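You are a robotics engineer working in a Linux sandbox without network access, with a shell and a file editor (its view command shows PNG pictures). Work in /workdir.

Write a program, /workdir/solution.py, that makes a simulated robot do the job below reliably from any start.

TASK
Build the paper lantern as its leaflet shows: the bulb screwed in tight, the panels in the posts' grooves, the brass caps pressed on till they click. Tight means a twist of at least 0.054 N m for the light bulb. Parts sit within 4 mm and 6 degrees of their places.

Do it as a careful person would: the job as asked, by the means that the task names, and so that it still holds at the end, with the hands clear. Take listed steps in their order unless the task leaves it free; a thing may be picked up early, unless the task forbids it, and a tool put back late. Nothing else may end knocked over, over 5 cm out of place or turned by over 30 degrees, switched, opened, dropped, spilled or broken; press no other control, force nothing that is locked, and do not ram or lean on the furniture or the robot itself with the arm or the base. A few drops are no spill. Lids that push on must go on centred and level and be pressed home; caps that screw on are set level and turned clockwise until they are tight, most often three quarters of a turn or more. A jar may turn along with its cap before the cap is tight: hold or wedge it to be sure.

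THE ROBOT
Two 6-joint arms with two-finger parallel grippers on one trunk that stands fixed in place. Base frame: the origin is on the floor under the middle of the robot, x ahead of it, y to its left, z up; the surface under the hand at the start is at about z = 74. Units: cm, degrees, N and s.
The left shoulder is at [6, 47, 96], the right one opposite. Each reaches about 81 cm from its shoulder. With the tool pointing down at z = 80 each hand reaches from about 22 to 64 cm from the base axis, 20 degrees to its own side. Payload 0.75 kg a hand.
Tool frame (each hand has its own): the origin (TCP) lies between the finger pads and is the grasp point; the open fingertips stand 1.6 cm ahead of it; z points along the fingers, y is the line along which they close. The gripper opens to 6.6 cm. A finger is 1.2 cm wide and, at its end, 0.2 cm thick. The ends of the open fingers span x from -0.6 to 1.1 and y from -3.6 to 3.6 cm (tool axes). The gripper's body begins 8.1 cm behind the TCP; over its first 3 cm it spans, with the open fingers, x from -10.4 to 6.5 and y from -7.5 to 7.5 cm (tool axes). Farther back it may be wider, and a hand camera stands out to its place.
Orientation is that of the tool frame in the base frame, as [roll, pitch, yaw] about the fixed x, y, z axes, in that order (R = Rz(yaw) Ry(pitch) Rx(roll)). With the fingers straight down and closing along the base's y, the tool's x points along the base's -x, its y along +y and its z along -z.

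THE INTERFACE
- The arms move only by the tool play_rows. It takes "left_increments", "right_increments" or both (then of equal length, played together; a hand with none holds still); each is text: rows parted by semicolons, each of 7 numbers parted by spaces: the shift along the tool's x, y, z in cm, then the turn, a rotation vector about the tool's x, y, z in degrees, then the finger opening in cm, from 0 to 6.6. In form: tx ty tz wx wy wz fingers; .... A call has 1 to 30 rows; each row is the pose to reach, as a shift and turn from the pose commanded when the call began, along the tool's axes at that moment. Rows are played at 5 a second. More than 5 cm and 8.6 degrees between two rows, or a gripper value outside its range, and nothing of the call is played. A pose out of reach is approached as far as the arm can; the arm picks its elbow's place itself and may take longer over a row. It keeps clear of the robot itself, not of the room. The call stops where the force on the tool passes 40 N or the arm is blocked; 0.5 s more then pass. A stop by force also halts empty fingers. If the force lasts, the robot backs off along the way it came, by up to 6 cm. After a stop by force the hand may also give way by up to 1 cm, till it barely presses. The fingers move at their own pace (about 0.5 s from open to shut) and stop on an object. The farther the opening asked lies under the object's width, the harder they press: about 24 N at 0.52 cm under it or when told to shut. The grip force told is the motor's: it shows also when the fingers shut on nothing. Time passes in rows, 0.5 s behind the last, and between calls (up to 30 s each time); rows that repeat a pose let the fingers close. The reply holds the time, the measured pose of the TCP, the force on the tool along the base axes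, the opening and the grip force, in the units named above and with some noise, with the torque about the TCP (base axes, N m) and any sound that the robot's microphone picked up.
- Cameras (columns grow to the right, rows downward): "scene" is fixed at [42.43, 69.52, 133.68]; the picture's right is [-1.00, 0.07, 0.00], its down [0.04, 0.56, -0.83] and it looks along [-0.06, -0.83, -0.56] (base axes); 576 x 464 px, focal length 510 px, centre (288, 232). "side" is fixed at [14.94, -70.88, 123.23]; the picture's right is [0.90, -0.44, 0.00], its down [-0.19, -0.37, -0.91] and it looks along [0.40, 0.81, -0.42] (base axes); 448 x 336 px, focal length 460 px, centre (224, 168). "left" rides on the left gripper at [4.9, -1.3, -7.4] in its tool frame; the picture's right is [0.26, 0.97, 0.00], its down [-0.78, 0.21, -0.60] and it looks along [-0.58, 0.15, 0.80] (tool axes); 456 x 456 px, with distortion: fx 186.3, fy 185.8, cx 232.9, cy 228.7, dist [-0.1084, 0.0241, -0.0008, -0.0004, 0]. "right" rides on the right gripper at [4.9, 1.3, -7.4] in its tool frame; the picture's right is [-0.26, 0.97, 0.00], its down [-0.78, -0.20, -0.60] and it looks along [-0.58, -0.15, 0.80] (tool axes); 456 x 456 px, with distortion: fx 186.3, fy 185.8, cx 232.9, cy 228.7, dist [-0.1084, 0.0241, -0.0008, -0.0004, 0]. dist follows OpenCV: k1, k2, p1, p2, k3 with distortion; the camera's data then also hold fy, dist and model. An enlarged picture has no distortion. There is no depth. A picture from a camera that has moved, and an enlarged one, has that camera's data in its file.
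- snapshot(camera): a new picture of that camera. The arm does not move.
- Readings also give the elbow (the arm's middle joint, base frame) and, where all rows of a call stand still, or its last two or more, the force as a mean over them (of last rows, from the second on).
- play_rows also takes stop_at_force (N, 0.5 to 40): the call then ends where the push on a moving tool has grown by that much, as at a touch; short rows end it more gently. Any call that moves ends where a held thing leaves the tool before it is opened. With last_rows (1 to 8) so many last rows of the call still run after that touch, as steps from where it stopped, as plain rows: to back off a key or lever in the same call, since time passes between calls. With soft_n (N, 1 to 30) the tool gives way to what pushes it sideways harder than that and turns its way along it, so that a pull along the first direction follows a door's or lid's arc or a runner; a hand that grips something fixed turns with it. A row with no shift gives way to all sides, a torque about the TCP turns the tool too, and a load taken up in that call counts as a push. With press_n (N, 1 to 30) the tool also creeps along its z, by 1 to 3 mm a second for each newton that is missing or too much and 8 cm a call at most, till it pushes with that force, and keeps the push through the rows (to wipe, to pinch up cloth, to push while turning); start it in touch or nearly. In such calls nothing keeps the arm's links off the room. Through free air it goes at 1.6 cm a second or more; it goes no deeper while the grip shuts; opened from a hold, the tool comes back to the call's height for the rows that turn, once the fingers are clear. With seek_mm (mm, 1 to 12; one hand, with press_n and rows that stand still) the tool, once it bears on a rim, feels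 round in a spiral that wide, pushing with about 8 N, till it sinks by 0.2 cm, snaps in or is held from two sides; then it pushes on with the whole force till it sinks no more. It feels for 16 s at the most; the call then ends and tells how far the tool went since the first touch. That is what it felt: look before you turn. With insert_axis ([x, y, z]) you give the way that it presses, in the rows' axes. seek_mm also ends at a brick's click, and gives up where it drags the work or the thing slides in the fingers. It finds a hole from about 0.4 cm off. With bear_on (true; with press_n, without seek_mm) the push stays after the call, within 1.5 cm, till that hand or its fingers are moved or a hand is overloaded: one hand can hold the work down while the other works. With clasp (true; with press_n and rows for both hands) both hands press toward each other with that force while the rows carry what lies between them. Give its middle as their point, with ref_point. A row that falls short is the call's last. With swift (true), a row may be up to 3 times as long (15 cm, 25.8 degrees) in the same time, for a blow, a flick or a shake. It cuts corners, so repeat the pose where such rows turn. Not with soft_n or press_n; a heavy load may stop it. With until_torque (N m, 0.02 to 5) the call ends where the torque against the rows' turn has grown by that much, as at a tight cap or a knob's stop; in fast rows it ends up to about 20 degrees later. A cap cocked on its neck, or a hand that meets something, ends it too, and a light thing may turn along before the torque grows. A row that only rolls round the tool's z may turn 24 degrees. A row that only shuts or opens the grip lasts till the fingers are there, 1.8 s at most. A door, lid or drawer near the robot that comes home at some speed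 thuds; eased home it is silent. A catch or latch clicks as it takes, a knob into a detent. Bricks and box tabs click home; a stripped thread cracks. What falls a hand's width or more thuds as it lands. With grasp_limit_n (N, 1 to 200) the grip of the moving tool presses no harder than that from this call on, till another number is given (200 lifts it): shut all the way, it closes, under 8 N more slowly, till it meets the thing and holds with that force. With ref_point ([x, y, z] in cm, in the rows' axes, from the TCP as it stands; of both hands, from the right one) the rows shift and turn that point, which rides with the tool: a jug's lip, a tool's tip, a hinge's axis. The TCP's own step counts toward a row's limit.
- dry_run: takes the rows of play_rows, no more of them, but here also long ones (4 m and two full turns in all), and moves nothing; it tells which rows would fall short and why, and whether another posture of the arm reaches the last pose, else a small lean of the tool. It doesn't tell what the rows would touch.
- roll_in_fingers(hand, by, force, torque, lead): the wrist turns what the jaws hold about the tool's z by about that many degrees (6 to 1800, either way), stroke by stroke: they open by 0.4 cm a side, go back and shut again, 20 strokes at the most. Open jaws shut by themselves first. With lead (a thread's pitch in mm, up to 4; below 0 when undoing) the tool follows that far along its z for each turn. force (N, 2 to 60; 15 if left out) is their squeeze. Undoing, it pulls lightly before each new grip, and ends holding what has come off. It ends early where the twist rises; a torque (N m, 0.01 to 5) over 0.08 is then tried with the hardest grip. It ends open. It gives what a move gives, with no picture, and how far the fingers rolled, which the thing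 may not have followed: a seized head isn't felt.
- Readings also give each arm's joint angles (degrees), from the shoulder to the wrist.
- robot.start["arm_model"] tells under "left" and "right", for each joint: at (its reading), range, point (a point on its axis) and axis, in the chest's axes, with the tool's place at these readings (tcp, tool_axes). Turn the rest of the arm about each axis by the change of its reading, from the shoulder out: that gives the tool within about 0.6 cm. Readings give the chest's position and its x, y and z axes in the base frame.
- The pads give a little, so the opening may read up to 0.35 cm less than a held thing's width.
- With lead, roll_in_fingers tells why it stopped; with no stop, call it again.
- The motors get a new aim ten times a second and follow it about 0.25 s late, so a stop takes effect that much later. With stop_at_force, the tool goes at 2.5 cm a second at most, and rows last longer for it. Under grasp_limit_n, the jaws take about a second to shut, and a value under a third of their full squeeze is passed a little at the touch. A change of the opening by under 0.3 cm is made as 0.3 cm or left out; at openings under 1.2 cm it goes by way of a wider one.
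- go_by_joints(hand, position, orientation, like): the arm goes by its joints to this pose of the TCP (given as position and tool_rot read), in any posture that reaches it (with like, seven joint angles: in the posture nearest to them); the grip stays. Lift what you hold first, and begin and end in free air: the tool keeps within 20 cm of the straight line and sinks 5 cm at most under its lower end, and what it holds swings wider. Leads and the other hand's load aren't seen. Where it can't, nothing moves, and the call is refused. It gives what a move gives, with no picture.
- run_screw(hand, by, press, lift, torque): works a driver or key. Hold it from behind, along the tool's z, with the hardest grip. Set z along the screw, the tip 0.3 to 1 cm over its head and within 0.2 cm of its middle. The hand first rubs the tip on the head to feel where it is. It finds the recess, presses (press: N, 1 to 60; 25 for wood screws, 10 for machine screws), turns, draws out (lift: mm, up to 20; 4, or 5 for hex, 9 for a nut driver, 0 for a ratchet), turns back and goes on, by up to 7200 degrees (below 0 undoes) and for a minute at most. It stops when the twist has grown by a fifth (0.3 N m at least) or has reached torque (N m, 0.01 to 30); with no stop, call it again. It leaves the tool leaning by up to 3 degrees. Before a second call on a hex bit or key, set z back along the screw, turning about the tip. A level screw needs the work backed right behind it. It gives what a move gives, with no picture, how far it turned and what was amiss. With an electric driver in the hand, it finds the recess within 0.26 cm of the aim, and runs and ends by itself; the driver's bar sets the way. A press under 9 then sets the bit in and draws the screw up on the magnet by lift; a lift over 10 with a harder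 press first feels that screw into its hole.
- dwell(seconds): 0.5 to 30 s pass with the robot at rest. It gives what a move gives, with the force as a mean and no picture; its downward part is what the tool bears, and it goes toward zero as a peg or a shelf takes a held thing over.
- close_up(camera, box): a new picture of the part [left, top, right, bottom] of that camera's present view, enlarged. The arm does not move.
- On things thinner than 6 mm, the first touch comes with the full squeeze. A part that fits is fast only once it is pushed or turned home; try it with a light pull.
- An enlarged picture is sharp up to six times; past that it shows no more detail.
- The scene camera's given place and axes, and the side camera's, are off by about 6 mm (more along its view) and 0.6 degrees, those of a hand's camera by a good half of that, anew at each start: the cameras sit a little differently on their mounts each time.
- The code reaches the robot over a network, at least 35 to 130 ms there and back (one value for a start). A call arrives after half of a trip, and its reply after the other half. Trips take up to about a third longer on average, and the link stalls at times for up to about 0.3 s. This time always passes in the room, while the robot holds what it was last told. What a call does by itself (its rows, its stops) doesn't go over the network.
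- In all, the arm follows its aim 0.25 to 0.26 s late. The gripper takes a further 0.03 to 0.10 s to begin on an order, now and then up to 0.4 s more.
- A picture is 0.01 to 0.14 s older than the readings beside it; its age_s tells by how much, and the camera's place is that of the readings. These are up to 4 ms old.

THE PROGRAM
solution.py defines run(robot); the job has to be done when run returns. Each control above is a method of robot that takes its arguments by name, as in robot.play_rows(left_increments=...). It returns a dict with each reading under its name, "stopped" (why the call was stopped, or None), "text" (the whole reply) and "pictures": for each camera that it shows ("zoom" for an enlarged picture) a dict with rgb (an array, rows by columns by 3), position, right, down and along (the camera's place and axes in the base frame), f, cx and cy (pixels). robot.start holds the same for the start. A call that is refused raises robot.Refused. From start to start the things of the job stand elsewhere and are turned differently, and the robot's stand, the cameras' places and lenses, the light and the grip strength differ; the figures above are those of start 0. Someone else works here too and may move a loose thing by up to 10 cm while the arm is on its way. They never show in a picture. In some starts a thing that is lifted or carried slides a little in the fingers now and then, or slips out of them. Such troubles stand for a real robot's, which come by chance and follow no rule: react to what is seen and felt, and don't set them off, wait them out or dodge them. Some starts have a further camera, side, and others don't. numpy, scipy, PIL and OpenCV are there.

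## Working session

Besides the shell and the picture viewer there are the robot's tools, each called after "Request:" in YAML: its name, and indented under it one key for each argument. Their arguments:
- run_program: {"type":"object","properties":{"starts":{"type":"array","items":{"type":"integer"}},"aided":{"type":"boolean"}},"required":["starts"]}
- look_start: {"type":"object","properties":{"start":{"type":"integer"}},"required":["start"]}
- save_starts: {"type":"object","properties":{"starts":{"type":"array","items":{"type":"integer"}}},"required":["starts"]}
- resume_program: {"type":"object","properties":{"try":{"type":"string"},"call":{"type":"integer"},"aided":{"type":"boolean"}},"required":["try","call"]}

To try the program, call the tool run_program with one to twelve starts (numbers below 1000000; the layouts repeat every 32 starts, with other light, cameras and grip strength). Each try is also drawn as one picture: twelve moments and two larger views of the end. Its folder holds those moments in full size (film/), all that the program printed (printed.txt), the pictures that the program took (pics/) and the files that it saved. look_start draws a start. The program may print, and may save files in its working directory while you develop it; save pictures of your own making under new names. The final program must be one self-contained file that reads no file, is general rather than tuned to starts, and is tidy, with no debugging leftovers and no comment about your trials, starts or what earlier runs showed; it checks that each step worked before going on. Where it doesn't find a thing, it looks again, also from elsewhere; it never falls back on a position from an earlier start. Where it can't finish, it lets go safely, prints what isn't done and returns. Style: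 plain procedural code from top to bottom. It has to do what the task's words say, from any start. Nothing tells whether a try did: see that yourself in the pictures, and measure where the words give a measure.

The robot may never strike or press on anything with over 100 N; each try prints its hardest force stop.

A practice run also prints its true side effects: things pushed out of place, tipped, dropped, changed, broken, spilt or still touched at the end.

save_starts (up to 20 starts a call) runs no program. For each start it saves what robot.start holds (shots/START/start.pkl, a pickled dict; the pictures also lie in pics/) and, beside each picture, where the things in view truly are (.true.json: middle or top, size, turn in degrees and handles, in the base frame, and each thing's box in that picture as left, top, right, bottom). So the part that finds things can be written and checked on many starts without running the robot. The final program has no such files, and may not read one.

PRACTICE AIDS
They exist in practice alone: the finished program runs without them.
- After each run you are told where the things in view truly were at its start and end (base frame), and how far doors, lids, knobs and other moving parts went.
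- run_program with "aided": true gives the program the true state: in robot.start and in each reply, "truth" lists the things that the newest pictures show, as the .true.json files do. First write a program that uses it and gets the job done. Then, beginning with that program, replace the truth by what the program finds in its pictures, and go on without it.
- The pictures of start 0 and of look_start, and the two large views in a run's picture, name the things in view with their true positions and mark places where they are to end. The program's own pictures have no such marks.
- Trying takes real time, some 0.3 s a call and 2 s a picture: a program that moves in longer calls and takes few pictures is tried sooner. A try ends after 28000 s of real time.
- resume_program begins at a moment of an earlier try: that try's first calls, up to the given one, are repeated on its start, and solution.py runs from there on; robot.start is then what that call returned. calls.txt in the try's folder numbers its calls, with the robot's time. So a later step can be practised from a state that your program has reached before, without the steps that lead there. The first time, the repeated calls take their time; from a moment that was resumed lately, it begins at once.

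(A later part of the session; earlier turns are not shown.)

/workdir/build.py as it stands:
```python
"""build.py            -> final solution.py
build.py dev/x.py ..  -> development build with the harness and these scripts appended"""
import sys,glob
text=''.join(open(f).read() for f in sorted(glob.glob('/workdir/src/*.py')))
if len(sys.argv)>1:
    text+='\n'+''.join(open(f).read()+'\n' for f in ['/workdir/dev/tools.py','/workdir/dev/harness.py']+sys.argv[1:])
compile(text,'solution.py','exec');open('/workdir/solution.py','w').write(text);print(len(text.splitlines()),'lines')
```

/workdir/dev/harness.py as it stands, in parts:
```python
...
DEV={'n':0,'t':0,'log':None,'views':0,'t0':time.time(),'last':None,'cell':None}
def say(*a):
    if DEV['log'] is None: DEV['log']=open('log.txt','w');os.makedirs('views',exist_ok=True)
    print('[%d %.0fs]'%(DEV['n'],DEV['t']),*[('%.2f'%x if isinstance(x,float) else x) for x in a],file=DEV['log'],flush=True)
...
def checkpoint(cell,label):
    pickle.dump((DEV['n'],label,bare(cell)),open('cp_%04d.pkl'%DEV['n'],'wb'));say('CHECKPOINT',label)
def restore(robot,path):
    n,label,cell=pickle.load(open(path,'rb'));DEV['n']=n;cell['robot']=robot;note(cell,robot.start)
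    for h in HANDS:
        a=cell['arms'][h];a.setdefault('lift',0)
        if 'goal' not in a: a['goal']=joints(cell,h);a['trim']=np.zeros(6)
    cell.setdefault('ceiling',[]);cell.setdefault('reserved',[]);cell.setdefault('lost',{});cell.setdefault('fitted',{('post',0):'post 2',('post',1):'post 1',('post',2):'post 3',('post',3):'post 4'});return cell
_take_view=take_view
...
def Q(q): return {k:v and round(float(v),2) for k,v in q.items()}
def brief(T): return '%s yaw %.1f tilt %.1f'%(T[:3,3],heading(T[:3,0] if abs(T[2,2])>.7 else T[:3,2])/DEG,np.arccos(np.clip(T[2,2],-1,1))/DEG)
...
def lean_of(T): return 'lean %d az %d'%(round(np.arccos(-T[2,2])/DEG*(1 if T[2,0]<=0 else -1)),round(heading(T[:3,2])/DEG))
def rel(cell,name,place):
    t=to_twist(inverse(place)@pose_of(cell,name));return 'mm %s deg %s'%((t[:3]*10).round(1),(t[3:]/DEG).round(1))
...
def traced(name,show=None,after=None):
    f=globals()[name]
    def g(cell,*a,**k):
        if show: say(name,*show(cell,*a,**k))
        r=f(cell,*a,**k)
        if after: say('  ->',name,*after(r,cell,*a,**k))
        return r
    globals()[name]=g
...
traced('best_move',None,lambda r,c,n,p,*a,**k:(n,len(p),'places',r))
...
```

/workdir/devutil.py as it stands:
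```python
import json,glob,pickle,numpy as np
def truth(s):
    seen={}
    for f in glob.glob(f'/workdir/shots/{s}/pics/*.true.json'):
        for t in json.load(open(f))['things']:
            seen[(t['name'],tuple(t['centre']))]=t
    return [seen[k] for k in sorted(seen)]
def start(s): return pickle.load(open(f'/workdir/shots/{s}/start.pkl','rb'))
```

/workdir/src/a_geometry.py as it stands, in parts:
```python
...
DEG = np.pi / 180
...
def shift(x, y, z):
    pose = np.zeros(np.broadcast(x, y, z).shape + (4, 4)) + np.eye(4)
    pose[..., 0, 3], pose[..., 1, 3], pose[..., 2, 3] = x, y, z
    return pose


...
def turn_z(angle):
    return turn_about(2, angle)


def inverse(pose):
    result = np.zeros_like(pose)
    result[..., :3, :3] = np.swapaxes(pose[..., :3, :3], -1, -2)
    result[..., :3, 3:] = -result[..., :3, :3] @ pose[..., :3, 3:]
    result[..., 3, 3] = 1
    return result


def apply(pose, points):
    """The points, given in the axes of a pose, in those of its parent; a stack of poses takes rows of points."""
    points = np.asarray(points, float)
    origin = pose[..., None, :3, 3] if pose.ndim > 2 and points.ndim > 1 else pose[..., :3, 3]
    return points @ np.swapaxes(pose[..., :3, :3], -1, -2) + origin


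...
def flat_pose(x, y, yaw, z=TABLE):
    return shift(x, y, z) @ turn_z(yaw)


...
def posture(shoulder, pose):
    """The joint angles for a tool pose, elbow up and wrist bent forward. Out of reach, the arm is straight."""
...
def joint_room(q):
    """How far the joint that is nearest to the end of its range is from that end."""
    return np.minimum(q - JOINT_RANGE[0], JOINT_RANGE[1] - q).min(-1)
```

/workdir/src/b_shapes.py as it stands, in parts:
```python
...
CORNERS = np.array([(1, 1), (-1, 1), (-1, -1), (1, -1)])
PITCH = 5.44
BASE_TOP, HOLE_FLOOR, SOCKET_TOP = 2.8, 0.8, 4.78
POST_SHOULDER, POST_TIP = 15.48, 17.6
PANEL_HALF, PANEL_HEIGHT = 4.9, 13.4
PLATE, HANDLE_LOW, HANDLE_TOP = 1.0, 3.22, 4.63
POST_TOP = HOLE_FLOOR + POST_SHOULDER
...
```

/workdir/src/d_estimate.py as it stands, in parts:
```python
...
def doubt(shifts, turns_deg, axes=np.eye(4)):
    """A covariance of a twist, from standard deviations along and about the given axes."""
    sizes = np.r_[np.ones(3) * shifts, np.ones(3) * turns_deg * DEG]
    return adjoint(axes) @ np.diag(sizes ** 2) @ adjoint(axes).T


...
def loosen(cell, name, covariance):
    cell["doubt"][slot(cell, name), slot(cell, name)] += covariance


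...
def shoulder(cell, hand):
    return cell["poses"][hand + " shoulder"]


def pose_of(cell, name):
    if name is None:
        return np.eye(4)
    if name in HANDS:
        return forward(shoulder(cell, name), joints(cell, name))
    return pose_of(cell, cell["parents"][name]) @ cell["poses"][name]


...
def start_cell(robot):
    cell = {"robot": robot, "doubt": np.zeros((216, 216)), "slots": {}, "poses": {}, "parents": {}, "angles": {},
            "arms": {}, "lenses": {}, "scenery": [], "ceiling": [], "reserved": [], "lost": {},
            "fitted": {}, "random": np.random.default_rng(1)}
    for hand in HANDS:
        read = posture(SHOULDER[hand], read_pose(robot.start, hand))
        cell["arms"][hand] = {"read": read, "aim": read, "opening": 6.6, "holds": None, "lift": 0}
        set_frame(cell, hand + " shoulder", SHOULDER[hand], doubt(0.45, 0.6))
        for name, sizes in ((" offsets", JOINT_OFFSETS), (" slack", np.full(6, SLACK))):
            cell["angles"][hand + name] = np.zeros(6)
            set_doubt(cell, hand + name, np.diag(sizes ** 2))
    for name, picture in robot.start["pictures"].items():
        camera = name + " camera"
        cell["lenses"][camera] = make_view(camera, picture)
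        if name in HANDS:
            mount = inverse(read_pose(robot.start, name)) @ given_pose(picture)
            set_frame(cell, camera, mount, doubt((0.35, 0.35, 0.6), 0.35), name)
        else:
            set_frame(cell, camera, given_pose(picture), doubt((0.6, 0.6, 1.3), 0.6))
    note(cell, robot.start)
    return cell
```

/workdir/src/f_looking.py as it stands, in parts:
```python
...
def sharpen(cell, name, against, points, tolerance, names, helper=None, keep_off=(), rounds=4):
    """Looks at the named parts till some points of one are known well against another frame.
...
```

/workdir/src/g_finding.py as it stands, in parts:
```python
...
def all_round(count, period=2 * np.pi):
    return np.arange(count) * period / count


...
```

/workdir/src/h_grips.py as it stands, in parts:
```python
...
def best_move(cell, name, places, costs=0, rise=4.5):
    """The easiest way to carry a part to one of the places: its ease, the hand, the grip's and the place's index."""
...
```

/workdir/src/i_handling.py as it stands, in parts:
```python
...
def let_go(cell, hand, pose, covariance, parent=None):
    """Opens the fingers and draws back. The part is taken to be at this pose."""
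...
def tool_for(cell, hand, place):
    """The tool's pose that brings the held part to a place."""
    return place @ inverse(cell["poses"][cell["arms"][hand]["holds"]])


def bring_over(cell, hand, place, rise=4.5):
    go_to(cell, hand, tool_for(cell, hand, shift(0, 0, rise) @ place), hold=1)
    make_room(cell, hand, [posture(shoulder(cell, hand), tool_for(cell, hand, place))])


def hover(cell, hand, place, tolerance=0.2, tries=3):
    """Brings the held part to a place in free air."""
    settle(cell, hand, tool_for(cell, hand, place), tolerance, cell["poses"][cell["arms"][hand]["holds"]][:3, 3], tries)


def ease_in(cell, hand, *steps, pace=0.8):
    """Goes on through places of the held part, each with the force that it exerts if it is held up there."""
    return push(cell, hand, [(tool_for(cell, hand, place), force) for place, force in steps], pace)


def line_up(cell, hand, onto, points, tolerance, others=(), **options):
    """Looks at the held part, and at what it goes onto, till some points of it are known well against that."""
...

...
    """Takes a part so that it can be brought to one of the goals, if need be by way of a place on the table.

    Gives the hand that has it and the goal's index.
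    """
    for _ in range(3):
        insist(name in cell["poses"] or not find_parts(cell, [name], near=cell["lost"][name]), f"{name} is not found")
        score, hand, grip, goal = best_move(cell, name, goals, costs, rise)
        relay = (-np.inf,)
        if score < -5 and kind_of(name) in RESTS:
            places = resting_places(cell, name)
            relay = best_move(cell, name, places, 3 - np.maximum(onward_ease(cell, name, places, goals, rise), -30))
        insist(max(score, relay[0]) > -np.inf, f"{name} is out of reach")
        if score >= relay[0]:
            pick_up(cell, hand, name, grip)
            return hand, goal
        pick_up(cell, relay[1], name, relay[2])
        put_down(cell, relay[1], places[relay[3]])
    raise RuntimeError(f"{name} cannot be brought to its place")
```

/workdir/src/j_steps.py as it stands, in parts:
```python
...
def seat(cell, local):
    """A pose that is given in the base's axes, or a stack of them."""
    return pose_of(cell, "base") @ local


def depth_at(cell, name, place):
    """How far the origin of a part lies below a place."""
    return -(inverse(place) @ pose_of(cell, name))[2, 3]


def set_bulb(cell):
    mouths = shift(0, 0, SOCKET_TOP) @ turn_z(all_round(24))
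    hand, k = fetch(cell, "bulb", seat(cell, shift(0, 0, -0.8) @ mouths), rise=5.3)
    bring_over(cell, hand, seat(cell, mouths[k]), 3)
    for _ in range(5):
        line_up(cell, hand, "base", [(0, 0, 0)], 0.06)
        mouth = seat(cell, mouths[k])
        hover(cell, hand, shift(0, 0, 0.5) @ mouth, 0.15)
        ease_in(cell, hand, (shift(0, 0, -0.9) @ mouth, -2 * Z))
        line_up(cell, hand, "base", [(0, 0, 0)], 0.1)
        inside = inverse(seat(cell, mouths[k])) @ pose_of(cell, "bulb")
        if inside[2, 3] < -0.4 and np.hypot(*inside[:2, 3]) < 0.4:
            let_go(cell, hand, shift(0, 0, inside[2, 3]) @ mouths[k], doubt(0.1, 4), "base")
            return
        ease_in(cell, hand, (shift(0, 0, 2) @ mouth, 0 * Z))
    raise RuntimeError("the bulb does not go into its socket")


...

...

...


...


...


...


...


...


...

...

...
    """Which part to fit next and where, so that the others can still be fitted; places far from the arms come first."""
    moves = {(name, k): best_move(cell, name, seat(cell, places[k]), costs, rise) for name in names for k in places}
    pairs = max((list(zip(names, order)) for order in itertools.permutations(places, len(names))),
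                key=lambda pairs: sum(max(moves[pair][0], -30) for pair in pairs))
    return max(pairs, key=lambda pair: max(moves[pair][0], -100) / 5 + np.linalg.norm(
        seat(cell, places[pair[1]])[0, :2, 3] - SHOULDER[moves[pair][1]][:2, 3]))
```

Request:
resume_program:
  try: "019_start0"
  call: 295

```text
start 0: the program ran to its end; ended at 687 s after 77 calls; force stops 0; side effects: none; picture: runs/020_start0/film.png
truly, at the start (base frame, cm): lantern base middle [49.4, 0.5, 76.4], turned 94.0 degrees; lantern post middle [35.5, 23.3, 82.8], turned -90.0 degrees; lantern post middle [35.5, 18.1, 82.8], turned 90.0 degrees; lantern post middle [35.5, 12.9, 82.8], turned 0.0 degrees; lantern post middle [35.5, 7.7, 82.8], turned -90.0 degrees; paper panel middle [47.3, 20.0, 81.1], turned -90.0 degrees; paper panel middle [51.7, 20.0, 81.1], turned -90.0 degrees; paper panel middle [55.3, 20.0, 81.1], turned -90.0 degrees; paper panel middle [59.7, 20.0, 81.1], turned -90.0 degrees; lantern top frame middle [54.3, -17.5, 76.3], turned -88.0 degrees; light bulb middle [41.3, -21.4, 75.5], turned 72.0 degrees; brass post cap middle [32.6, 1.3, 74.8], turned -7.0 degrees; brass post cap middle [42.9, 22.5, 74.8], turned 21.0 degrees; brass post cap middle [29.8, -8.8, 74.8], turned 36.0 degrees; brass post cap middle [62.2, -6.9, 74.8], turned -163.0 degrees; yellow valve middle [36.6, -29.3, 78.2], turned -90.0 degrees
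truly, at the end (base frame, cm): lantern base middle [45.2, 6.7, 76.4], turned 84.0 degrees; lantern post middle [51.1, 11.5, 83.6], turned 174.0 degrees; lantern post middle [50.0, 0.8, 83.6], turned 84.0 degrees; lantern post middle [40.4, 12.7, 83.6], turned -96.0 degrees; lantern post middle [39.3, 1.9, 83.6], turned -6.0 degrees; paper panel middle [44.7, 1.4, 83.5], turned -6.0 degrees; paper panel middle [45.8, 12.1, 83.5], turned 174.0 degrees; paper panel middle [55.3, 20.0, 81.1], turned -90.0 degrees; paper panel middle [59.7, 20.0, 81.1], turned -90.0 degrees; lantern top frame middle [54.3, -17.5, 76.3], turned -88.0 degrees; light bulb middle [45.2, 6.7, 80.7], turned -86.0 degrees; brass post cap middle [32.6, 1.3, 74.8], turned -7.0 degrees; brass post cap middle [42.9, 22.5, 74.8], turned 21.0 degrees; brass post cap middle [29.8, -8.8, 74.8], turned 36.0 degrees; brass post cap middle [62.2, -6.9, 74.8], turned -163.0 degrees; tube shield middle [36.6, -34.8, 78.3], turned 90.0 degrees
```

```bash
cd /workdir && ./lg 020 | grep -v "> best_move" | sed 's/np.int64//g'
```

```text
== /workdir/runs/020_start0/log.txt
[295 0s] panel 1 0 ((-0.039999999999999994), 'left', (152), (0))
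[295 0s] panel 1 1 ((-1.47541389986782), 'left', (104), (1))
[295 0s] panel 1 2 ((-3.906185083770203), 'left', (164), (0))
[295 0s] panel 1 3 ((-0.039999999999999994), 'left', (167), (0))
[295 0s] panel 2 0 ((-0.09137768779447988), 'left', (152), (0))
[295 0s] panel 2 1 ((-3.799516134863003), 'left', (165), (1))
[295 0s] panel 2 2 ((-6.252851730245856), 'left', (164), (0))
[295 0s] panel 2 3 ((-0.09137768779447988), 'left', (152), (1))
[295 0s] panel 3 0 ((-0.09137769731437378), 'left', (154), (1))
[295 0s] panel 3 1 ((-3.7995160550713587), 'left', (165), (1))
[295 0s] panel 3 2 ((-6.25285173401447), 'left', (164), (0))
[295 0s] panel 3 3 ((-0.09137776191126964), 'left', (167), (0))
[295 0s] panel 4 0 ((-0.4762111547012708), 'left', (135), (1))
[295 0s] panel 4 1 ((-1.4754139003876277), 'left', (104), (1))
[295 0s] panel 4 2 ((-3.9061850842900063), 'left', (164), (0))
[295 0s] panel 4 3 ((-0.5083564389335351), 'left', (135), (0))
[295 0s] pick_up left panel 1 lean -40 az -90 at [ 1.27 -0.   12.91] [47.3 20.  74.4] yaw -90.0 tilt 0.0
[302 574s]   -> pick_up width 0.40
[307 590s]   -> line_up {'base': 0.7, 'post 1': 0.87, 'post 3': 0.7, 'panel 1': 0.82} sd 0.088 mm [-61.6  -5.2 190.2] deg [   0.1   -0.2 -100.5]
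[307 590s] above edgeA [ 4.3  -0.18 16.21] edgeB [-5.33  1.61 16.22] topA [ 5.46 -0.09] topB [-5.41 -0.07]
[307 590s] CHECKPOINT panel above
[311 594s]   -> hover mm [ 0.8 -0.2  2.4] deg [-0.  -0.2 -0. ]
[312 596s]   -> ease_in mm [1.4 0.1 0.7] deg [ 0.1 -0.2 -0.2] F [0. 0. 0.] read [ 4.4 -6.6  3. ]
[313 596s]   -> line_up {'base': 0.75, 'post 1': 0.86, 'post 3': 0.66, 'panel 1': 0.66} sd 0.089 mm [-63.6  -6.7 151.4] deg [  -0.1   -0.3 -101. ]
[313 596s] down edgeA [ 4.14 -0.02 12.33] edgeB [-5.48  1.85 12.36] topA [ 5.44 -0.07] topB [-5.41 -0.09]
[315 606s]   -> ease_in mm [1.4 1.1 0.2] deg [ 0.1 -0.2  0.1] F [0. 0. 0.] read [-5.2  8.6 -2.5]
[317 606s]   -> line_up {'base': 0.72, 'post 1': 0.81, 'post 3': 0.67, 'panel 1': 0.78} sd 0.081 mm [-62.7  -0.2 151.4] deg [  -0.2   -0.1 -101.1]
[317 606s] latched A edgeA [ 4.79 -0.11 12.32] edgeB [-4.83  1.77 12.35] topA [ 5.45 -0.01] topB [-5.43 -0.08]
[318 610s]   -> ease_in mm [1.3 1.9 0.1] deg [0.2 0.1 0.2] F [0. 0. 0.] read [-5.3  9.4 -2.3]
[319 610s]   -> line_up {'base': 0.74, 'post 1': 0.86, 'post 3': 0.67, 'panel 1': 0.82} sd 0.078 mm [-51.8   4.4 151. ] deg [  0.3  -0.  -90. ]
[319 610s] swung edgeA [ 5.34 -0.26 12.32] edgeB [-4.46 -0.26 12.29] topA [ 5.77 -0.05] topB [-5.43 -0.09]
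[321 618s]   -> ease_in mm [ 1.   1.2 -0.3] deg [ 0.1 -0.1  0.2] F [0. 0. 0.] read [-6.   9.4 -3. ]
[322 618s]   -> line_up {'base': 0.74, 'post 1': 0.81, 'post 3': 0.69, 'panel 1': 0.83} sd 0.077 mm [-52.3  -0.9 151. ] deg [  0.3  -0.1 -89.6]
[322 618s] latched B edgeA [ 4.81 -0.17 12.3 ] edgeB [-4.99 -0.24 12.29] topA [ 5.38 -0.05] topB [-5.46 -0.07]
[323 620s]   -> ease_in mm [ 0.9  0.6 -0.6] deg [ 0.2 -0.  -0.1] F [0. 0. 0.] read [ 1.9 -2.2  2.8]
[325 620s]   -> line_up {'base': 0.72, 'post 1': 0.83, 'post 3': 0.69, 'panel 1': 0.83} sd 0.035 mm [-55.6  -1.2 116. ] deg [ -0.2  -0.2 -90. ]
[325 620s] lower edgeA [4.78 0.12 8.78] edgeB [-5.02  0.13  8.83] topA [5.37 0.12] topB [-5.41 -0.11]
[326 623s]   -> ease_in mm [-0.7  0.4  0.4] deg [-0.1 -0.1 -0.3] F [0. 0. 0.] read [ 0.9 -0.8  3.6]
[327 624s]   -> ease_in mm [ 0.5  0.3 -0. ] deg [-0.1 -0.1 -0.4] F [0. 0. 0.] read [0.1 1.  2. ]
[328 626s]   -> ease_in mm [0.4 1.3 0.8] deg [ 0.2 -0.   0.3] F [-0. -0. -1.] read [-0.3 -2.3  4. ]
[330 626s]   -> line_up {'base': 0.71, 'post 1': 0.91, 'post 3': 0.86, 'panel 1': 0.76} sd 0.027 mm [-53.7  -0.4  28. ] deg [  0.4  -0.1 -90.1]
[330 626s] home edgeA [ 4.86 -0.08  0.02] edgeB [-4.94 -0.06 -0.01] topA [ 5.38 -0.12] topB [-5.44 -0.06]
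[330 626s] let_go left panel 1 [44.71  1.49 76.8 ] yaw -6.2 tilt 0.4 lean -40 az -6
[334 629s] {'base': 0.71, 'panel 1': 0.84} mm [ 0.4  0.5 -0.1] deg [ 0.3 -0.  -0. ] [45.24  6.84 74.  ] yaw 83.9 tilt 0.1
[334 629s] CHECKPOINT panel in
[334 629s] pick_up left panel 2 lean -10 az 90 at [ 0.3   0.   13.05] [51.7 20.  74.4] yaw -90.0 tilt 0.0
[342 643s]   -> pick_up width 0.40
[346 650s]   -> line_up {'base': 0.68, 'post 4': 0.68, 'post 2': 0.89, 'panel 2': 0.64} sd 0.052 mm [ 66.    4.7 189.7] deg [-0.1 -0.3 79.2]
[346 650s] above edgeA [ 4.34  0.24 16.16] edgeB [-5.29  2.07 16.18] topA [ 5.43 -0.04] topB [-5.43  0.11]
[347 652s]   -> hover mm [-0.2 -0.9  0.7] deg [-0.1 -0.3  0.1]
[348 653s]   -> ease_in mm [ 0.3 -0.7 -0.2] deg [-0.1 -0.3  0.1] F [0. 0. 0.] read [10.4 -8.5  3.4]
[350 653s]   -> line_up {'base': 0.72, 'post 4': 0.64, 'post 2': 0.87, 'panel 2': 0.67} sd 0.047 mm [ 64.9   5.1 150.3] deg [ 0.1 -0.4 79.2]
[350 653s] down edgeA [ 4.3   0.13 12.2 ] edgeB [-5.33  1.96 12.26] topA [5.43 0.01] topB [-5.42  0.08]
[352 662s]   -> ease_in mm [-0.   0.4  1.3] deg [-0.  -0.1 -0.1] F [0. 0. 0.] read [ 8.7 -8.4  2.8]
[354 662s]   -> line_up {'base': 0.7, 'post 4': 0.82, 'post 2': 0.82, 'panel 2': 0.67} sd 0.047 mm [ 63.6  -1.3 152.1] deg [-0. -0. 79.]
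[354 662s] latched A edgeA [ 4.94 -0.01 12.41] edgeB [-4.68  1.86 12.42] topA [ 5.44 -0.11] topB [-5.42  0.09]
[355 666s]   -> ease_in mm [ 0.6 -1.5 -1.2] deg [-0.3 -0.4 -0. ] F [0. 0. 0.] read [-8.6  7.9 -3.7]
[357 666s]   -> line_up {'base': 0.68, 'post 4': 0.67, 'post 2': 0.82, 'panel 2': 0.77} sd 0.044 mm [ 55.9  -5.  149.7] deg [ 0.1 -0.5 89.8]
[357 666s] swung edgeA [ 5.4   0.14 12.13] edgeB [-4.4   0.17 12.2 ] topA [ 5.9  -0.01] topB [-5.41  0.07]
[358 674s]   -> ease_in mm [0.4 1.1 0.3] deg [ 0.   0.2 -0.2] F [0. 0. 0.] read [ 9.9 -9.4  2.4]
[360 674s]   -> line_up {'base': 0.71, 'post 4': 0.66, 'post 2': 0.83, 'panel 2': 0.82} sd 0.044 mm [ 53.6   0.6 151.3] deg [-0.2  0.2 89.9]
[360 674s] latched B edgeA [ 4.84 -0.09 12.35] edgeB [-4.96 -0.07 12.31] topA [ 5.41 -0.22] topB [-5.41 -0.14]
[361 676s]   -> ease_in mm [-0.3 -0.5  2.3] deg [ 0.   0.1 -0.1] F [0. 0. 0.] read [ 8.8 -8.6  2.5]
[363 676s]   -> line_up {'base': 0.76, 'post 4': 0.7, 'post 2': 0.69, 'panel 2': 0.77} sd 0.043 mm [ 54.7  -0.4 120.1] deg [-0.   0.1 89.8]
[363 676s] lower edgeA [4.94 0.02 9.22] edgeB [-4.86  0.05  9.2 ] topA [ 5.39 -0.08] topB [-5.42  0.05]
[364 679s]   -> ease_in mm [-0.1 -1.8 -0.1] deg [-0.2 -0.  -0.3] F [0. 0. 0.] read [ 1.2 -0.2  3.3]
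[365 680s]   -> ease_in mm [ 0.  -0.5  0.5] deg [ 0.  -0.  -0.2] F [0. 0. 0.] read [ 1.3 -1.5  2.6]
[366 682s]   -> ease_in mm [ 0.  -0.2  0.8] deg [ 0.2  0.2 -0.1] F [-0. -0. -1.] read [-0.6 -0.2  6.6]
[368 682s]   -> line_up {'base': 0.75, 'post 4': 0.77, 'post 2': 0.86, 'panel 2': 0.76} sd 0.041 mm [54.8  0.1 28.4] deg [-0.1 -0.  89.9]
[368 682s] home edgeA [4.89 0.02 0.04] edgeB [-4.91  0.05  0.03] topA [5.42 0.06] topB [-5.42  0.09]
[368 682s] let_go left panel 2 [45.77 12.28 76.85] yaw 173.8 tilt 0.2 lean -11 az -9
[372 686s] {'base': 0.77, 'panel 2': 0.75} mm [-0.  -0.1  0.1] deg [-0.1  0.1 -0. ] [45.2   6.83 74.  ] yaw 84.0 tilt 0.1
[372 686s] CHECKPOINT panel in
[372 686s] END real 516s cpu 11s
```

```bash
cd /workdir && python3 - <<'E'
p='/workdir/src/i_handling.py';s=open(p).read()
s=s.replace("def fetch(cell, name, goals, rise=4.5):","def fetch(cell, name, goals, costs=0, rise=4.5):").replace("best_move(cell, name, goals, rise=rise)","best_move(cell, name, goals, costs, rise)")
open(p,'w').write(s)
p='/workdir/src/j_steps.py';s=open(p).read()
s=s.replace("@ mouths), 5.3)","@ mouths), rise=5.3)")
i=s.index("def next_pair");pair=s[i:];s=s[:i]
s+='''# ---------------------------------------------------------------- the panels
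# The grooves are hardly wider than a panel, but a post rocks in its hole and rights itself. So one
# edge of the panel tips a post over a little and slides along it, till the groove falls onto the edge.

GROOVE_TOP = POST_TOP - BASE_TOP
OVER_PINS = GROOVE_TOP + 2.6
RELEASE_HEIGHTS = np.repeat([0, 2, 4], 2)


def panel_place(side, flip=0, along=0, across=0, height=0, swing=0, end=1):
    """In the base's axes: a panel on a side. One end is shifted toward its post and outward; the other swings out."""
    return (turn_z(side * np.pi / 2) @ shift(end * (PANEL_HALF + along), PITCH + across, BASE_TOP + height)
            @ turn_z(-end * swing) @ shift(-end * PANEL_HALF, 0, 0) @ turn_z(flip * np.pi))


def panel_goals(side):
    return panel_place(side, np.arange(6) % 2, height=RELEASE_HEIGHTS)


def posts_at(cell, corners):
    return [cell["fitted"]["post", corner % 4] for corner in corners]


def let_rock(cell, posts):
    for post in posts:
        loosen(cell, post, doubt((0.02, 0.02, 0), (1, 1, 1)))


def in_grooves(cell, name, posts):
    """Whether the posts stand as close to the panel's lower corners as they can only with its edges in their grooves."""
    corners = apply(pose_of(cell, name), [(PANEL_HALF, 0, 0), (-PANEL_HALF, 0, 0)])
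    return all(np.abs(apply(inverse(pose_of(cell, post)), corners)[:, :2]).max(1).min() < 0.72 for post in posts)


def set_panel(cell, name, side):
    hand, k = fetch(cell, name, seat(cell, panel_goals(side)), RELEASE_HEIGHTS, OVER_PINS)
    flip, posts, corners = k % 2, posts_at(cell, (side, side + 1)), [(PANEL_HALF, 0, 0), (-PANEL_HALF, 0, 0)]
    low, swing = GROOVE_TOP - 1.2, 11 * DEG

    def place(*offsets):
        return seat(cell, panel_place(side, flip, *offsets, end=end))

    def slide(pace, *ways):
        ease_in(cell, hand, *[(place(*offsets), 0 * Z) for offsets in ways], pace=pace)

    ends = sorted((1, -1), key=lambda end: -joint_room(posture(shoulder(cell, hand), tool_for(
        cell, hand, seat(cell, panel_place(side, flip, -0.6, 0, OVER_PINS, swing, end))))))
    for attempt in range(6):
        end, sweep = ends[attempt // 2 % 2], 0.4 + 0.1 * (attempt % 2)
        bring_over(cell, hand, place(-0.6, 0, OVER_PINS, swing), 0.7)
        let_rock(cell, posts)
        line_up(cell, hand, "base", corners, 0.08, posts)
        hover(cell, hand, place(-0.6, 0, GROOVE_TOP + 0.8, swing))
        slide(0.8, (-0.6, 0, low, swing))
        slide(0.2, *[(0.1, across, low, swing) for across in (0, sweep, -sweep, 0)])
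        slide(0.5, (0.6, 0, low, swing), (0.6, 0, low, 0))
        for height in (low, low - 1):
            slide(0.2, *[(0, across, height, 0) for across in (0, sweep, -sweep, 0)])
            let_rock(cell, posts)
            line_up(cell, hand, "base", corners, 0.06, posts)
            if in_grooves(cell, name, posts):
                break
        if in_grooves(cell, name, posts):
            for height in (8, 4, 0):
                target = place(0, 0, max(height, RELEASE_HEIGHTS[k]), 0)
                ease_in(cell, hand, (target, -1.5 * Z * (height == 0)))
                if depth_at(cell, name, target) < -0.7:
                    break
            else:
                let_go(cell, hand, panel_place(side, flip), doubt((0.1, 0.05, 0.3), (0.7, 0.3, 0.3)), "base")
                return
        slide(1.0, (0, 0, OVER_PINS + 0.7, 0))
    raise RuntimeError(f"{name} does not go into its grooves")


# ---------------------------------------------------------------- the top frame

FRAME_GOALS = shift(0, 0, POST_TOP) @ turn_z(all_round(4))


def over_pins(cell, place):
    """The place, shifted and turned to where the posts' pins really are."""
    posts = posts_at(cell, range(4))
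    tips = apply(inverse(place), [apply(pose_of(cell, post), (0, 0, POST_TIP)) for post in posts])[:, :2]
    holes = PITCH * np.sign(tips)
    twist = (holes[:, 0] * tips[:, 1] - holes[:, 1] * tips[:, 0]).sum() / (holes ** 2).sum()
    return place @ flat_pose(*tips.mean(0), twist, 0)


def set_top(cell):
    hand, k = fetch(cell, "frame", seat(cell, FRAME_GOALS))
    posts, holes = posts_at(cell, range(4)), np.c_[PITCH * CORNERS, np.zeros(4)]
    bring_over(cell, hand, seat(cell, FRAME_GOALS[k]))
    for _ in range(6):
        let_rock(cell, posts)
        line_up(cell, hand, "base", holes, 0.07, posts)
        place = over_pins(cell, seat(cell, FRAME_GOALS[k]))
        hover(cell, hand, shift(0, 0, 2.7) @ place, 0.12, 4)
        ease_in(cell, hand, (shift(0, 0, 1.2) @ place, 0 * Z), pace=0.4)
        ease_in(cell, hand, (place, -2 * Z), pace=0.5)
        line_up(cell, hand, "base", holes, 0.1)
        if np.abs(apply(inverse(seat(cell, FRAME_GOALS[k])) @ pose_of(cell, "frame"), holes)[:, 2]).max() < 0.7:
            let_go(cell, hand, FRAME_GOALS[k], doubt((0.2, 0.2, 0.1), (0.5, 0.5, 1.5)), "base")
            return
        ease_in(cell, hand, (shift(0, 0, 4) @ place, 0 * Z))
    raise RuntimeError("the frame does not go onto the pins")


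# ---------------------------------------------------------------- the caps

def cap_goals(corner):
    return shift(*PITCH * CORNERS[corner], POST_TOP + PLATE) @ turn_z(all_round(24))


# ---------------------------------------------------------------- the job

'''+pair.replace("def next_pair(cell, names, places):","def next_pair(cell, names, places, costs=0, rise=4.5):").replace("seat(cell, places[k])) for","seat(cell, places[k]), costs, rise) for")
open(p,'w').write(s)
p='/workdir/src/d_estimate.py';s=open(p).read()
s=s.replace('"lost": {},\n            "random"','"lost": {},\n            "fitted": {}, "random"')
open(p,'w').write(s)
p='/workdir/dev/harness.py';s=open(p).read()
s=s.replace("cell.setdefault('lost',{});","cell.setdefault('lost',{});cell.setdefault('fitted',{('post',0):'post 2',('post',1):'post 1',('post',2):'post 3',('post',3):'post 4'});")
s+='''traced('in_grooves',None,lambda r,c,n,posts:(r,[apply(inverse(pose_of(c,p)),apply(pose_of(c,n),[(PANEL_HALF,0,0),(-PANEL_HALF,0,0)]))[:,:2].round(2).tolist() for p in posts]))
'''
open(p,'w').write(s)
E
cat > dev/e9.py <<'E'
@guarded
def run(robot):
    cell=restore(robot,'/workdir/runs/020_start0/cp_0372.pkl')
    for name,side in (('panel 3',2),('panel 4',0)):
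        set_panel(cell,name,side)
        say(Q(sharpen(cell,name,'base',[(0,0,13)],.03,['base',name])),rel(cell,name,seat(cell,panel_place(side))),brief(pose_of(cell,'base')))
        checkpoint(cell,'panel in')
    set_top(cell)
    say(Q(sharpen(cell,'frame','base',[(5,5,0)],.03,['base','frame'])),rel(cell,'frame',seat(cell,FRAME_GOALS[0])),brief(pose_of(cell,'base')))
    checkpoint(cell,'frame on')
E
python3 build.py dev/e9.py
```

```text
1981 lines
```

Request:
resume_program:
  try: "020_start0"
  call: 372

```text
start 0: the program ran to its end; ended at 844 s after 83 calls; force stops 0; side effects: none; picture: runs/021_start0/film.png
truly, at the start (base frame, cm): lantern base middle [49.4, 0.5, 76.4], turned 94.0 degrees; lantern post middle [35.5, 23.3, 82.8], turned -90.0 degrees; lantern post middle [35.5, 18.1, 82.8], turned 90.0 degrees; lantern post middle [35.5, 12.9, 82.8], turned 0.0 degrees; lantern post middle [35.5, 7.7, 82.8], turned -90.0 degrees; paper panel middle [47.3, 20.0, 81.1], turned -90.0 degrees; paper panel middle [51.7, 20.0, 81.1], turned -90.0 degrees; paper panel middle [55.3, 20.0, 81.1], turned -90.0 degrees; paper panel middle [59.7, 20.0, 81.1], turned -90.0 degrees; lantern top frame middle [54.3, -17.5, 76.3], turned -88.0 degrees; light bulb middle [41.3, -21.4, 75.5], turned 72.0 degrees; brass post cap middle [32.6, 1.3, 74.8], turned -7.0 degrees; brass post cap middle [42.9, 22.5, 74.8], turned 21.0 degrees; brass post cap middle [29.8, -8.8, 74.8], turned 36.0 degrees; brass post cap middle [62.2, -6.9, 74.8], turned -163.0 degrees; yellow valve middle [36.6, -29.3, 78.2], turned -90.0 degrees
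truly, at the end (base frame, cm): lantern base middle [45.2, 6.7, 76.4], turned 84.0 degrees; lantern post middle [51.2, 11.5, 83.6], turned 174.0 degrees; lantern post middle [50.0, 0.8, 83.6], turned 84.0 degrees; lantern post middle [40.4, 12.7, 83.6], turned -96.0 degrees; lantern post middle [39.3, 1.9, 83.6], turned -6.0 degrees; paper panel middle [44.7, 1.4, 83.5], turned -6.0 degrees; paper panel middle [45.9, 12.0, 83.5], turned 174.0 degrees; paper panel middle [50.6, 6.1, 83.5], turned -96.0 degrees; paper panel middle [39.8, 7.3, 83.5], turned -96.0 degrees; lantern top frame middle [45.2, 6.6, 92.6], turned -96.0 degrees; light bulb middle [45.2, 6.7, 80.7], turned -86.0 degrees; brass post cap middle [32.6, 1.3, 74.8], turned -7.0 degrees; brass post cap middle [42.9, 22.5, 74.8], turned 21.0 degrees; brass post cap middle [29.8, -8.8, 74.8], turned 36.0 degrees; brass post cap middle [62.2, -6.9, 74.8], turned -163.0 degrees; carousel crown middle [35.0, 53.5, 75.0], turned 90.0 degrees
```

```bash
cd /workdir && ./lg 021 | sed 's/np.int64//g'
```

```text
== /workdir/runs/021_start0/log.txt
[372 0s]   -> best_move panel 3 6 places ((-3.067570156748257), 'left', (133), (0))
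[372 0s] pick_up left panel 3 lean -50 az -90 at [ 0.56 -0.   12.87] [55.3 20.  74.4] yaw -90.0 tilt 0.0
[380 706s]   -> pick_up width 0.40
[383 709s]   -> line_up {'base': 0.69, 'post 3': 0.72, 'post 4': 0.67, 'panel 3': 0.86} sd 0.449 mm [ -4.6 -63.2 195.5] deg [   0.7   -0.5 -169. ]
[384 711s]   -> hover mm [ 0.8 -0.2 -0.3] deg [-0.1  0.  -0.2]
[385 712s]   -> ease_in mm [ 0.6 -1.   0.2] deg [-0.1 -0.1 -0.3] F [0. 0. 0.] read [ 1.1 -0.8  3. ]
[387 723s]   -> ease_in mm [-0.7 -0.1 -0.6] deg [ 0.   0.2 -0. ] F [0. 0. 0.] read [-10.4   5.2  -3.6]
[388 727s]   -> ease_in mm [-0.1 -0.8 -0.4] deg [-0.1  0.1 -0.1] F [0. 0. 0.] read [-8.4  3.8 -1.5]
[390 735s]   -> ease_in mm [ 0.1 -1.6 -0.7] deg [-0.3  0.  -0.2] F [0. 0. 0.] read [-11.    6.   -3.5]
[392 735s]   -> line_up {'base': 0.7, 'post 3': 0.67, 'post 4': 0.65, 'panel 3': 0.87} sd 0.243 mm [ -2.  -52.5 149. ] deg [  1.1  -0.6 179.8]
[392 735s]   -> in_grooves True [[[0.34, 0.05], [10.14, -0.12]], [[0.07, 10.51], [0.03, 0.71]]]
[392 735s]   -> in_grooves True [[[0.34, 0.05], [10.14, -0.12]], [[0.07, 10.51], [0.03, 0.71]]]
[393 738s]   -> ease_in mm [0.3 0.2 0.2] deg [-0.2 -0.2  0.2] F [-0. -0. -0.] read [1.3 0.5 2.9]
[394 740s]   -> ease_in mm [-0.5 -0.3  0.6] deg [-0.2  0.1  0. ] F [-0. -0. -0.] read [ 1.  -0.5  3.1]
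[395 742s]   -> ease_in mm [-1.8 -0.4 -0.1] deg [ 0.2  0.5 -0.3] F [-0.  -0.  -1.5] read [ 1.5 -0.2  5.9]
[395 742s] let_go left panel 3 [50.61  6.42 76.8 ] yaw -96.2 tilt 0.6 lean -49 az -97
[398 745s] {'base': 0.67, 'panel 3': 0.67} mm [-0.3 -0.1  3.1] deg [ 0.2 -0.1 -0.1] [45.23  6.8  74.01] yaw 84.1 tilt 0.1
[398 745s] CHECKPOINT panel in
[398 745s]   -> best_move panel 4 6 places ((-0.40591836734693876), 'left', (135), (1))
[398 745s] pick_up left panel 4 lean -30 az -90 at [ 0.49 -0.   12.95] [59.7 20.  74.4] yaw -90.0 tilt 0.0
[404 754s]   -> pick_up width 0.40
[407 759s]   -> line_up {'base': 0.74, 'post 2': 0.85, 'post 1': 0.79, 'panel 4': 0.7} sd 0.266 mm [  6.2  65.2 196.5] deg [   1.1    0.2 -169.7]
[408 761s]   -> hover mm [-1.  -0.9  0.8] deg [ 0.1  0.2 -0. ]
[409 763s]   -> ease_in mm [ 0.5 -0.6 -0.3] deg [-0.1 -0.1  0.1] F [0. 0. 0.] read [ 1.5 -1.2  4.9]
[410 769s]   -> ease_in mm [-0.9  0.3 -0.1] deg [-0.2  0.2  0.1] F [0. 0. 0.] read [ 7.9 -6.3  2.1]
[411 772s]   -> ease_in mm [-0.7  0.5 -0.9] deg [-0.3  0.   0.1] F [0. 0. 0.] read [-6.6  6.4 -2.2]
[412 778s]   -> ease_in mm [-0.6  0.   0.4] deg [-0.3 -0.  -0.1] F [0. 0. 0.] read [ 8.3 -6.7  0.6]
[414 778s]   -> line_up {'base': 0.73, 'post 2': 0.84, 'post 1': 0.77, 'panel 4': 0.89} sd 0.284 mm [ -0.1  52.5 152.6] deg [  -1.6   -0.5 -178. ]
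[414 778s]   -> in_grooves True [[[10.43, 0.11], [0.63, -0.02]], [[0.28, 0.45], [0.2, 10.25]]]
[414 778s]   -> in_grooves True [[[10.43, 0.11], [0.63, -0.02]], [[0.28, 0.45], [0.2, 10.25]]]
[415 782s]   -> ease_in mm [ 1.2 -0.5  0.4] deg [-0.1 -0.3  0.2] F [-0. -0. -0.] read [ 0.6 -0.3  3. ]
[416 783s]   -> ease_in mm [ 0.6 -0.5  0.6] deg [-0.2 -0.3 -0.2] F [-0. -0. -0.] read [ 0.9 -1.   2.9]
[417 785s]   -> ease_in mm [-1.8  2.6  1.4] deg [0.2 0.1 0.2] F [-0.  -0.  -1.5] read [ 3.2 -0.8  9.8]
[417 785s] let_go left panel 4 [40.1   7.51 76.95] yaw -95.8 tilt 0.3 lean -30 az -97
[420 789s]    see 420 side panel 4 q0.73 n100 s9 WIDER [ 0.04  0.18 -0.07] [-0.2 -0.2 -4.9]
[421 789s]    see 421 left panel 4 q0.62 n373 s6 WIDER [-0.04 -0.06  0.08] [ 0.  -0.9  4.8]
[422 789s] {'base': 0.88, 'panel 4': 0.73} mm [ 0.2 -1.1 -2.1] deg [  0.7  -0.4 179.8] [45.24  6.8  74.01] yaw 83.8 tilt 0.1
[422 789s] CHECKPOINT panel in
[422 789s]   -> best_move frame 4 places ((-inf), 'left', (0), (0))
[422 789s]   -> best_move frame 32 places ((-3.9044336545985283), 'right', (14), (6))
[422 789s] pick_up right frame lean 10 az 92 at [-0.3   0.    4.08] [ 54.31 -17.64  74.  ] yaw -88.1 tilt 0.0
[428 799s]   -> pick_up width 1.33
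[428 799s] put_down right [ 50. -13.  74.] yaw 180.0 tilt 0.0
[430 804s]   -> line_up {'frame': 0.68} sd 0.102 mm [ 500.3 -130.   783.5] deg [  -1.    -0.2 -179.9]
[431 806s]   -> hover mm [-0.6 -1.  -0.2] deg [0.1 0.1 0.2]
[432 807s]   -> ease_in mm [ 0.9 -0.2  0. ] deg [ 0.  -0.1  0. ] F [-0. -0. -2.] read [0.4 0.6 4.5]
[432 807s] let_go right frame [ 49.91 -12.98  74.  ] yaw -180.0 tilt 0.1 lean 11 az 0
[435 811s]   -> best_move frame 4 places ((-0.8704454846822167), 'right', (17), (2))
[435 811s] pick_up right frame lean 40 az 0 at [-0.23  0.    4.22] [ 49.95 -12.98  74.  ] yaw -179.7 tilt 0.1
[441 820s]   -> pick_up width 1.31
[445 832s]   -> line_up {'base': 0.72, 'post 2': 0.81, 'post 1': 0.49, 'post 3': 0.44, 'post 4': 0.61, 'frame': 0.74} sd 0.043 mm [  3.8   2.1 210.2] deg [   1.1   -0.1 -179.7]
[448 835s]   -> hover mm [0.  0.9 0.2] deg [0.  0.2 0.1]
[449 837s]   -> ease_in mm [ 0.7  0.8 -0.2] deg [-0.1  0.1 -0.1] F [0. 0. 0.] read [9.  9.4 0.2]
[450 840s]   -> ease_in mm [ 0.7  1.5 -0.1] deg [ 0.4  0.1 -0.3] F [-0. -0. -2.] read [6.6 6.9 9.4]
[451 840s]   -> line_up {'base': 0.74, 'frame': 0.69} sd 0.076 mm [ -0.7  -1.4 162.8] deg [  0.4   0.3 179.8]
[451 840s] let_go right frame [45.32  6.71 90.29] yaw -96.3 tilt 0.3 lean 40 az 83
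[455 844s] {'base': 0.75, 'frame': 0.76} mm [-0.3 -0.4  0.7] deg [  0.3   0.1 179.8] [45.22  6.81 74.01] yaw 84.0 tilt 0.1
[455 844s] CHECKPOINT frame on
[455 844s] END real 515s cpu 6s
```

```bash
cd /workdir && cat > dev/e10.py <<'E'
@guarded
def run(robot):
    cell=restore(robot,'/workdir/runs/021_start0/cp_0455.pkl')
    names=['cap %d'%k for k in (1,2,3,4)];places={k:cap_goals(k) for k in range(4)}
    for i in range(2):
        name,corner=next_pair(cell,names,places,rise=3);names.remove(name);say('NEXT',name,corner)
        goals=places.pop(corner);h,k=fetch(cell,name,seat(cell,goals),rise=3);arm=cell['arms'][h]
        post=posts_at(cell,[corner])[0]
        bring_over(cell,h,seat(cell,goals[k]),3);say(lean_of(pose_of(cell,h)))
        line_up(cell,h,'frame',[(0,0,0)],.05,[post,'base'])
        checkpoint(cell,'cap above')
        P=seat(cell,goals[k])
        hover(cell,h,shift(0,0,1.6)@P,.12,4)
        ease_in(cell,h,(shift(0,0,.6)@P,-1.5*Z),pace=.5);line_up(cell,h,'frame',[(0,0,0)],.05,[post]);say('rel',rel(cell,name,P))
        for F in (3,6,10,14,18,22,26):
            ease_in(cell,h,(P,-F*Z),pace=1.0)
            say(DEV['last']['text'][-200:].replace('\n',' | ')) if F==3 and i==0 else 0
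            line_up(cell,h,'frame',[(0,0,0)],.05,['base']);say('  F',F,'rel',rel(cell,name,seat(cell,goals[k])),brief(pose_of(cell,'base')))
            if depth_at(cell,name,seat(cell,goals[k]))>-.08 and F>6: break
        ease_in(cell,h,(P,-Z),pace=1.0)
        let_go(cell,h,goals[k],doubt((.1,.1,.3),(2,2,2)),'base')
        say(Q(sharpen(cell,name,'frame',[(0,0,0)],.02,['frame',name])),rel(cell,name,seat(cell,goals[k])))
        checkpoint(cell,'cap on')
E
python3 build.py dev/e10.py
```

```text
1994 lines
```

Request:
resume_program:
  try: "021_start0"
  call: 455

```text
start 0: the program ran to its end; ended at 920 s after 57 calls; force stops 0; side effects: none; picture: runs/022_start0/film.png
truly, at the start (base frame, cm): lantern base middle [49.4, 0.5, 76.4], turned 94.0 degrees; lantern post middle [35.5, 23.3, 82.8], turned -90.0 degrees; lantern post middle [35.5, 18.1, 82.8], turned 90.0 degrees; lantern post middle [35.5, 12.9, 82.8], turned 0.0 degrees; lantern post middle [35.5, 7.7, 82.8], turned -90.0 degrees; paper panel middle [47.3, 20.0, 81.1], turned -90.0 degrees; paper panel middle [51.7, 20.0, 81.1], turned -90.0 degrees; paper panel middle [55.3, 20.0, 81.1], turned -90.0 degrees; paper panel middle [59.7, 20.0, 81.1], turned -90.0 degrees; lantern top frame middle [54.3, -17.5, 76.3], turned -88.0 degrees; light bulb middle [41.3, -21.4, 75.5], turned 72.0 degrees; brass post cap middle [32.6, 1.3, 74.8], turned -7.0 degrees; brass post cap middle [42.9, 22.5, 74.8], turned 21.0 degrees; brass post cap middle [29.8, -8.8, 74.8], turned 36.0 degrees; brass post cap middle [62.2, -6.9, 74.8], turned -163.0 degrees; yellow valve middle [36.6, -29.3, 78.2], turned -90.0 degrees
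truly, at the end (base frame, cm): lantern base middle [45.2, 6.7, 76.4], turned 84.0 degrees; lantern post middle [51.2, 11.6, 83.6], turned 174.0 degrees; lantern post middle [50.0, 0.8, 83.6], turned 84.0 degrees; lantern post middle [40.4, 12.6, 83.6], turned -96.0 degrees; lantern post middle [39.3, 1.9, 83.6], turned -5.0 degrees; paper panel middle [44.6, 1.3, 83.5], turned -6.0 degrees; paper panel middle [45.7, 12.1, 83.5], turned 174.0 degrees; paper panel middle [50.6, 6.1, 83.5], turned -96.0 degrees; paper panel middle [39.8, 7.2, 83.5], turned -96.0 degrees; lantern top frame middle [45.2, 6.8, 92.6], turned -96.0 degrees; light bulb middle [45.2, 6.7, 80.7], turned -86.0 degrees; brass post cap middle [32.6, 1.3, 74.8], turned -7.0 degrees; brass post cap middle [42.9, 22.5, 74.8], turned 21.0 degrees; brass post cap middle [39.3, 1.9, 92.7], turned -165.0 degrees; brass post cap middle [50.0, 0.8, 92.7], turned -109.0 degrees; yellow valve middle [36.6, -29.3, 78.2], turned -90.0 degrees
```

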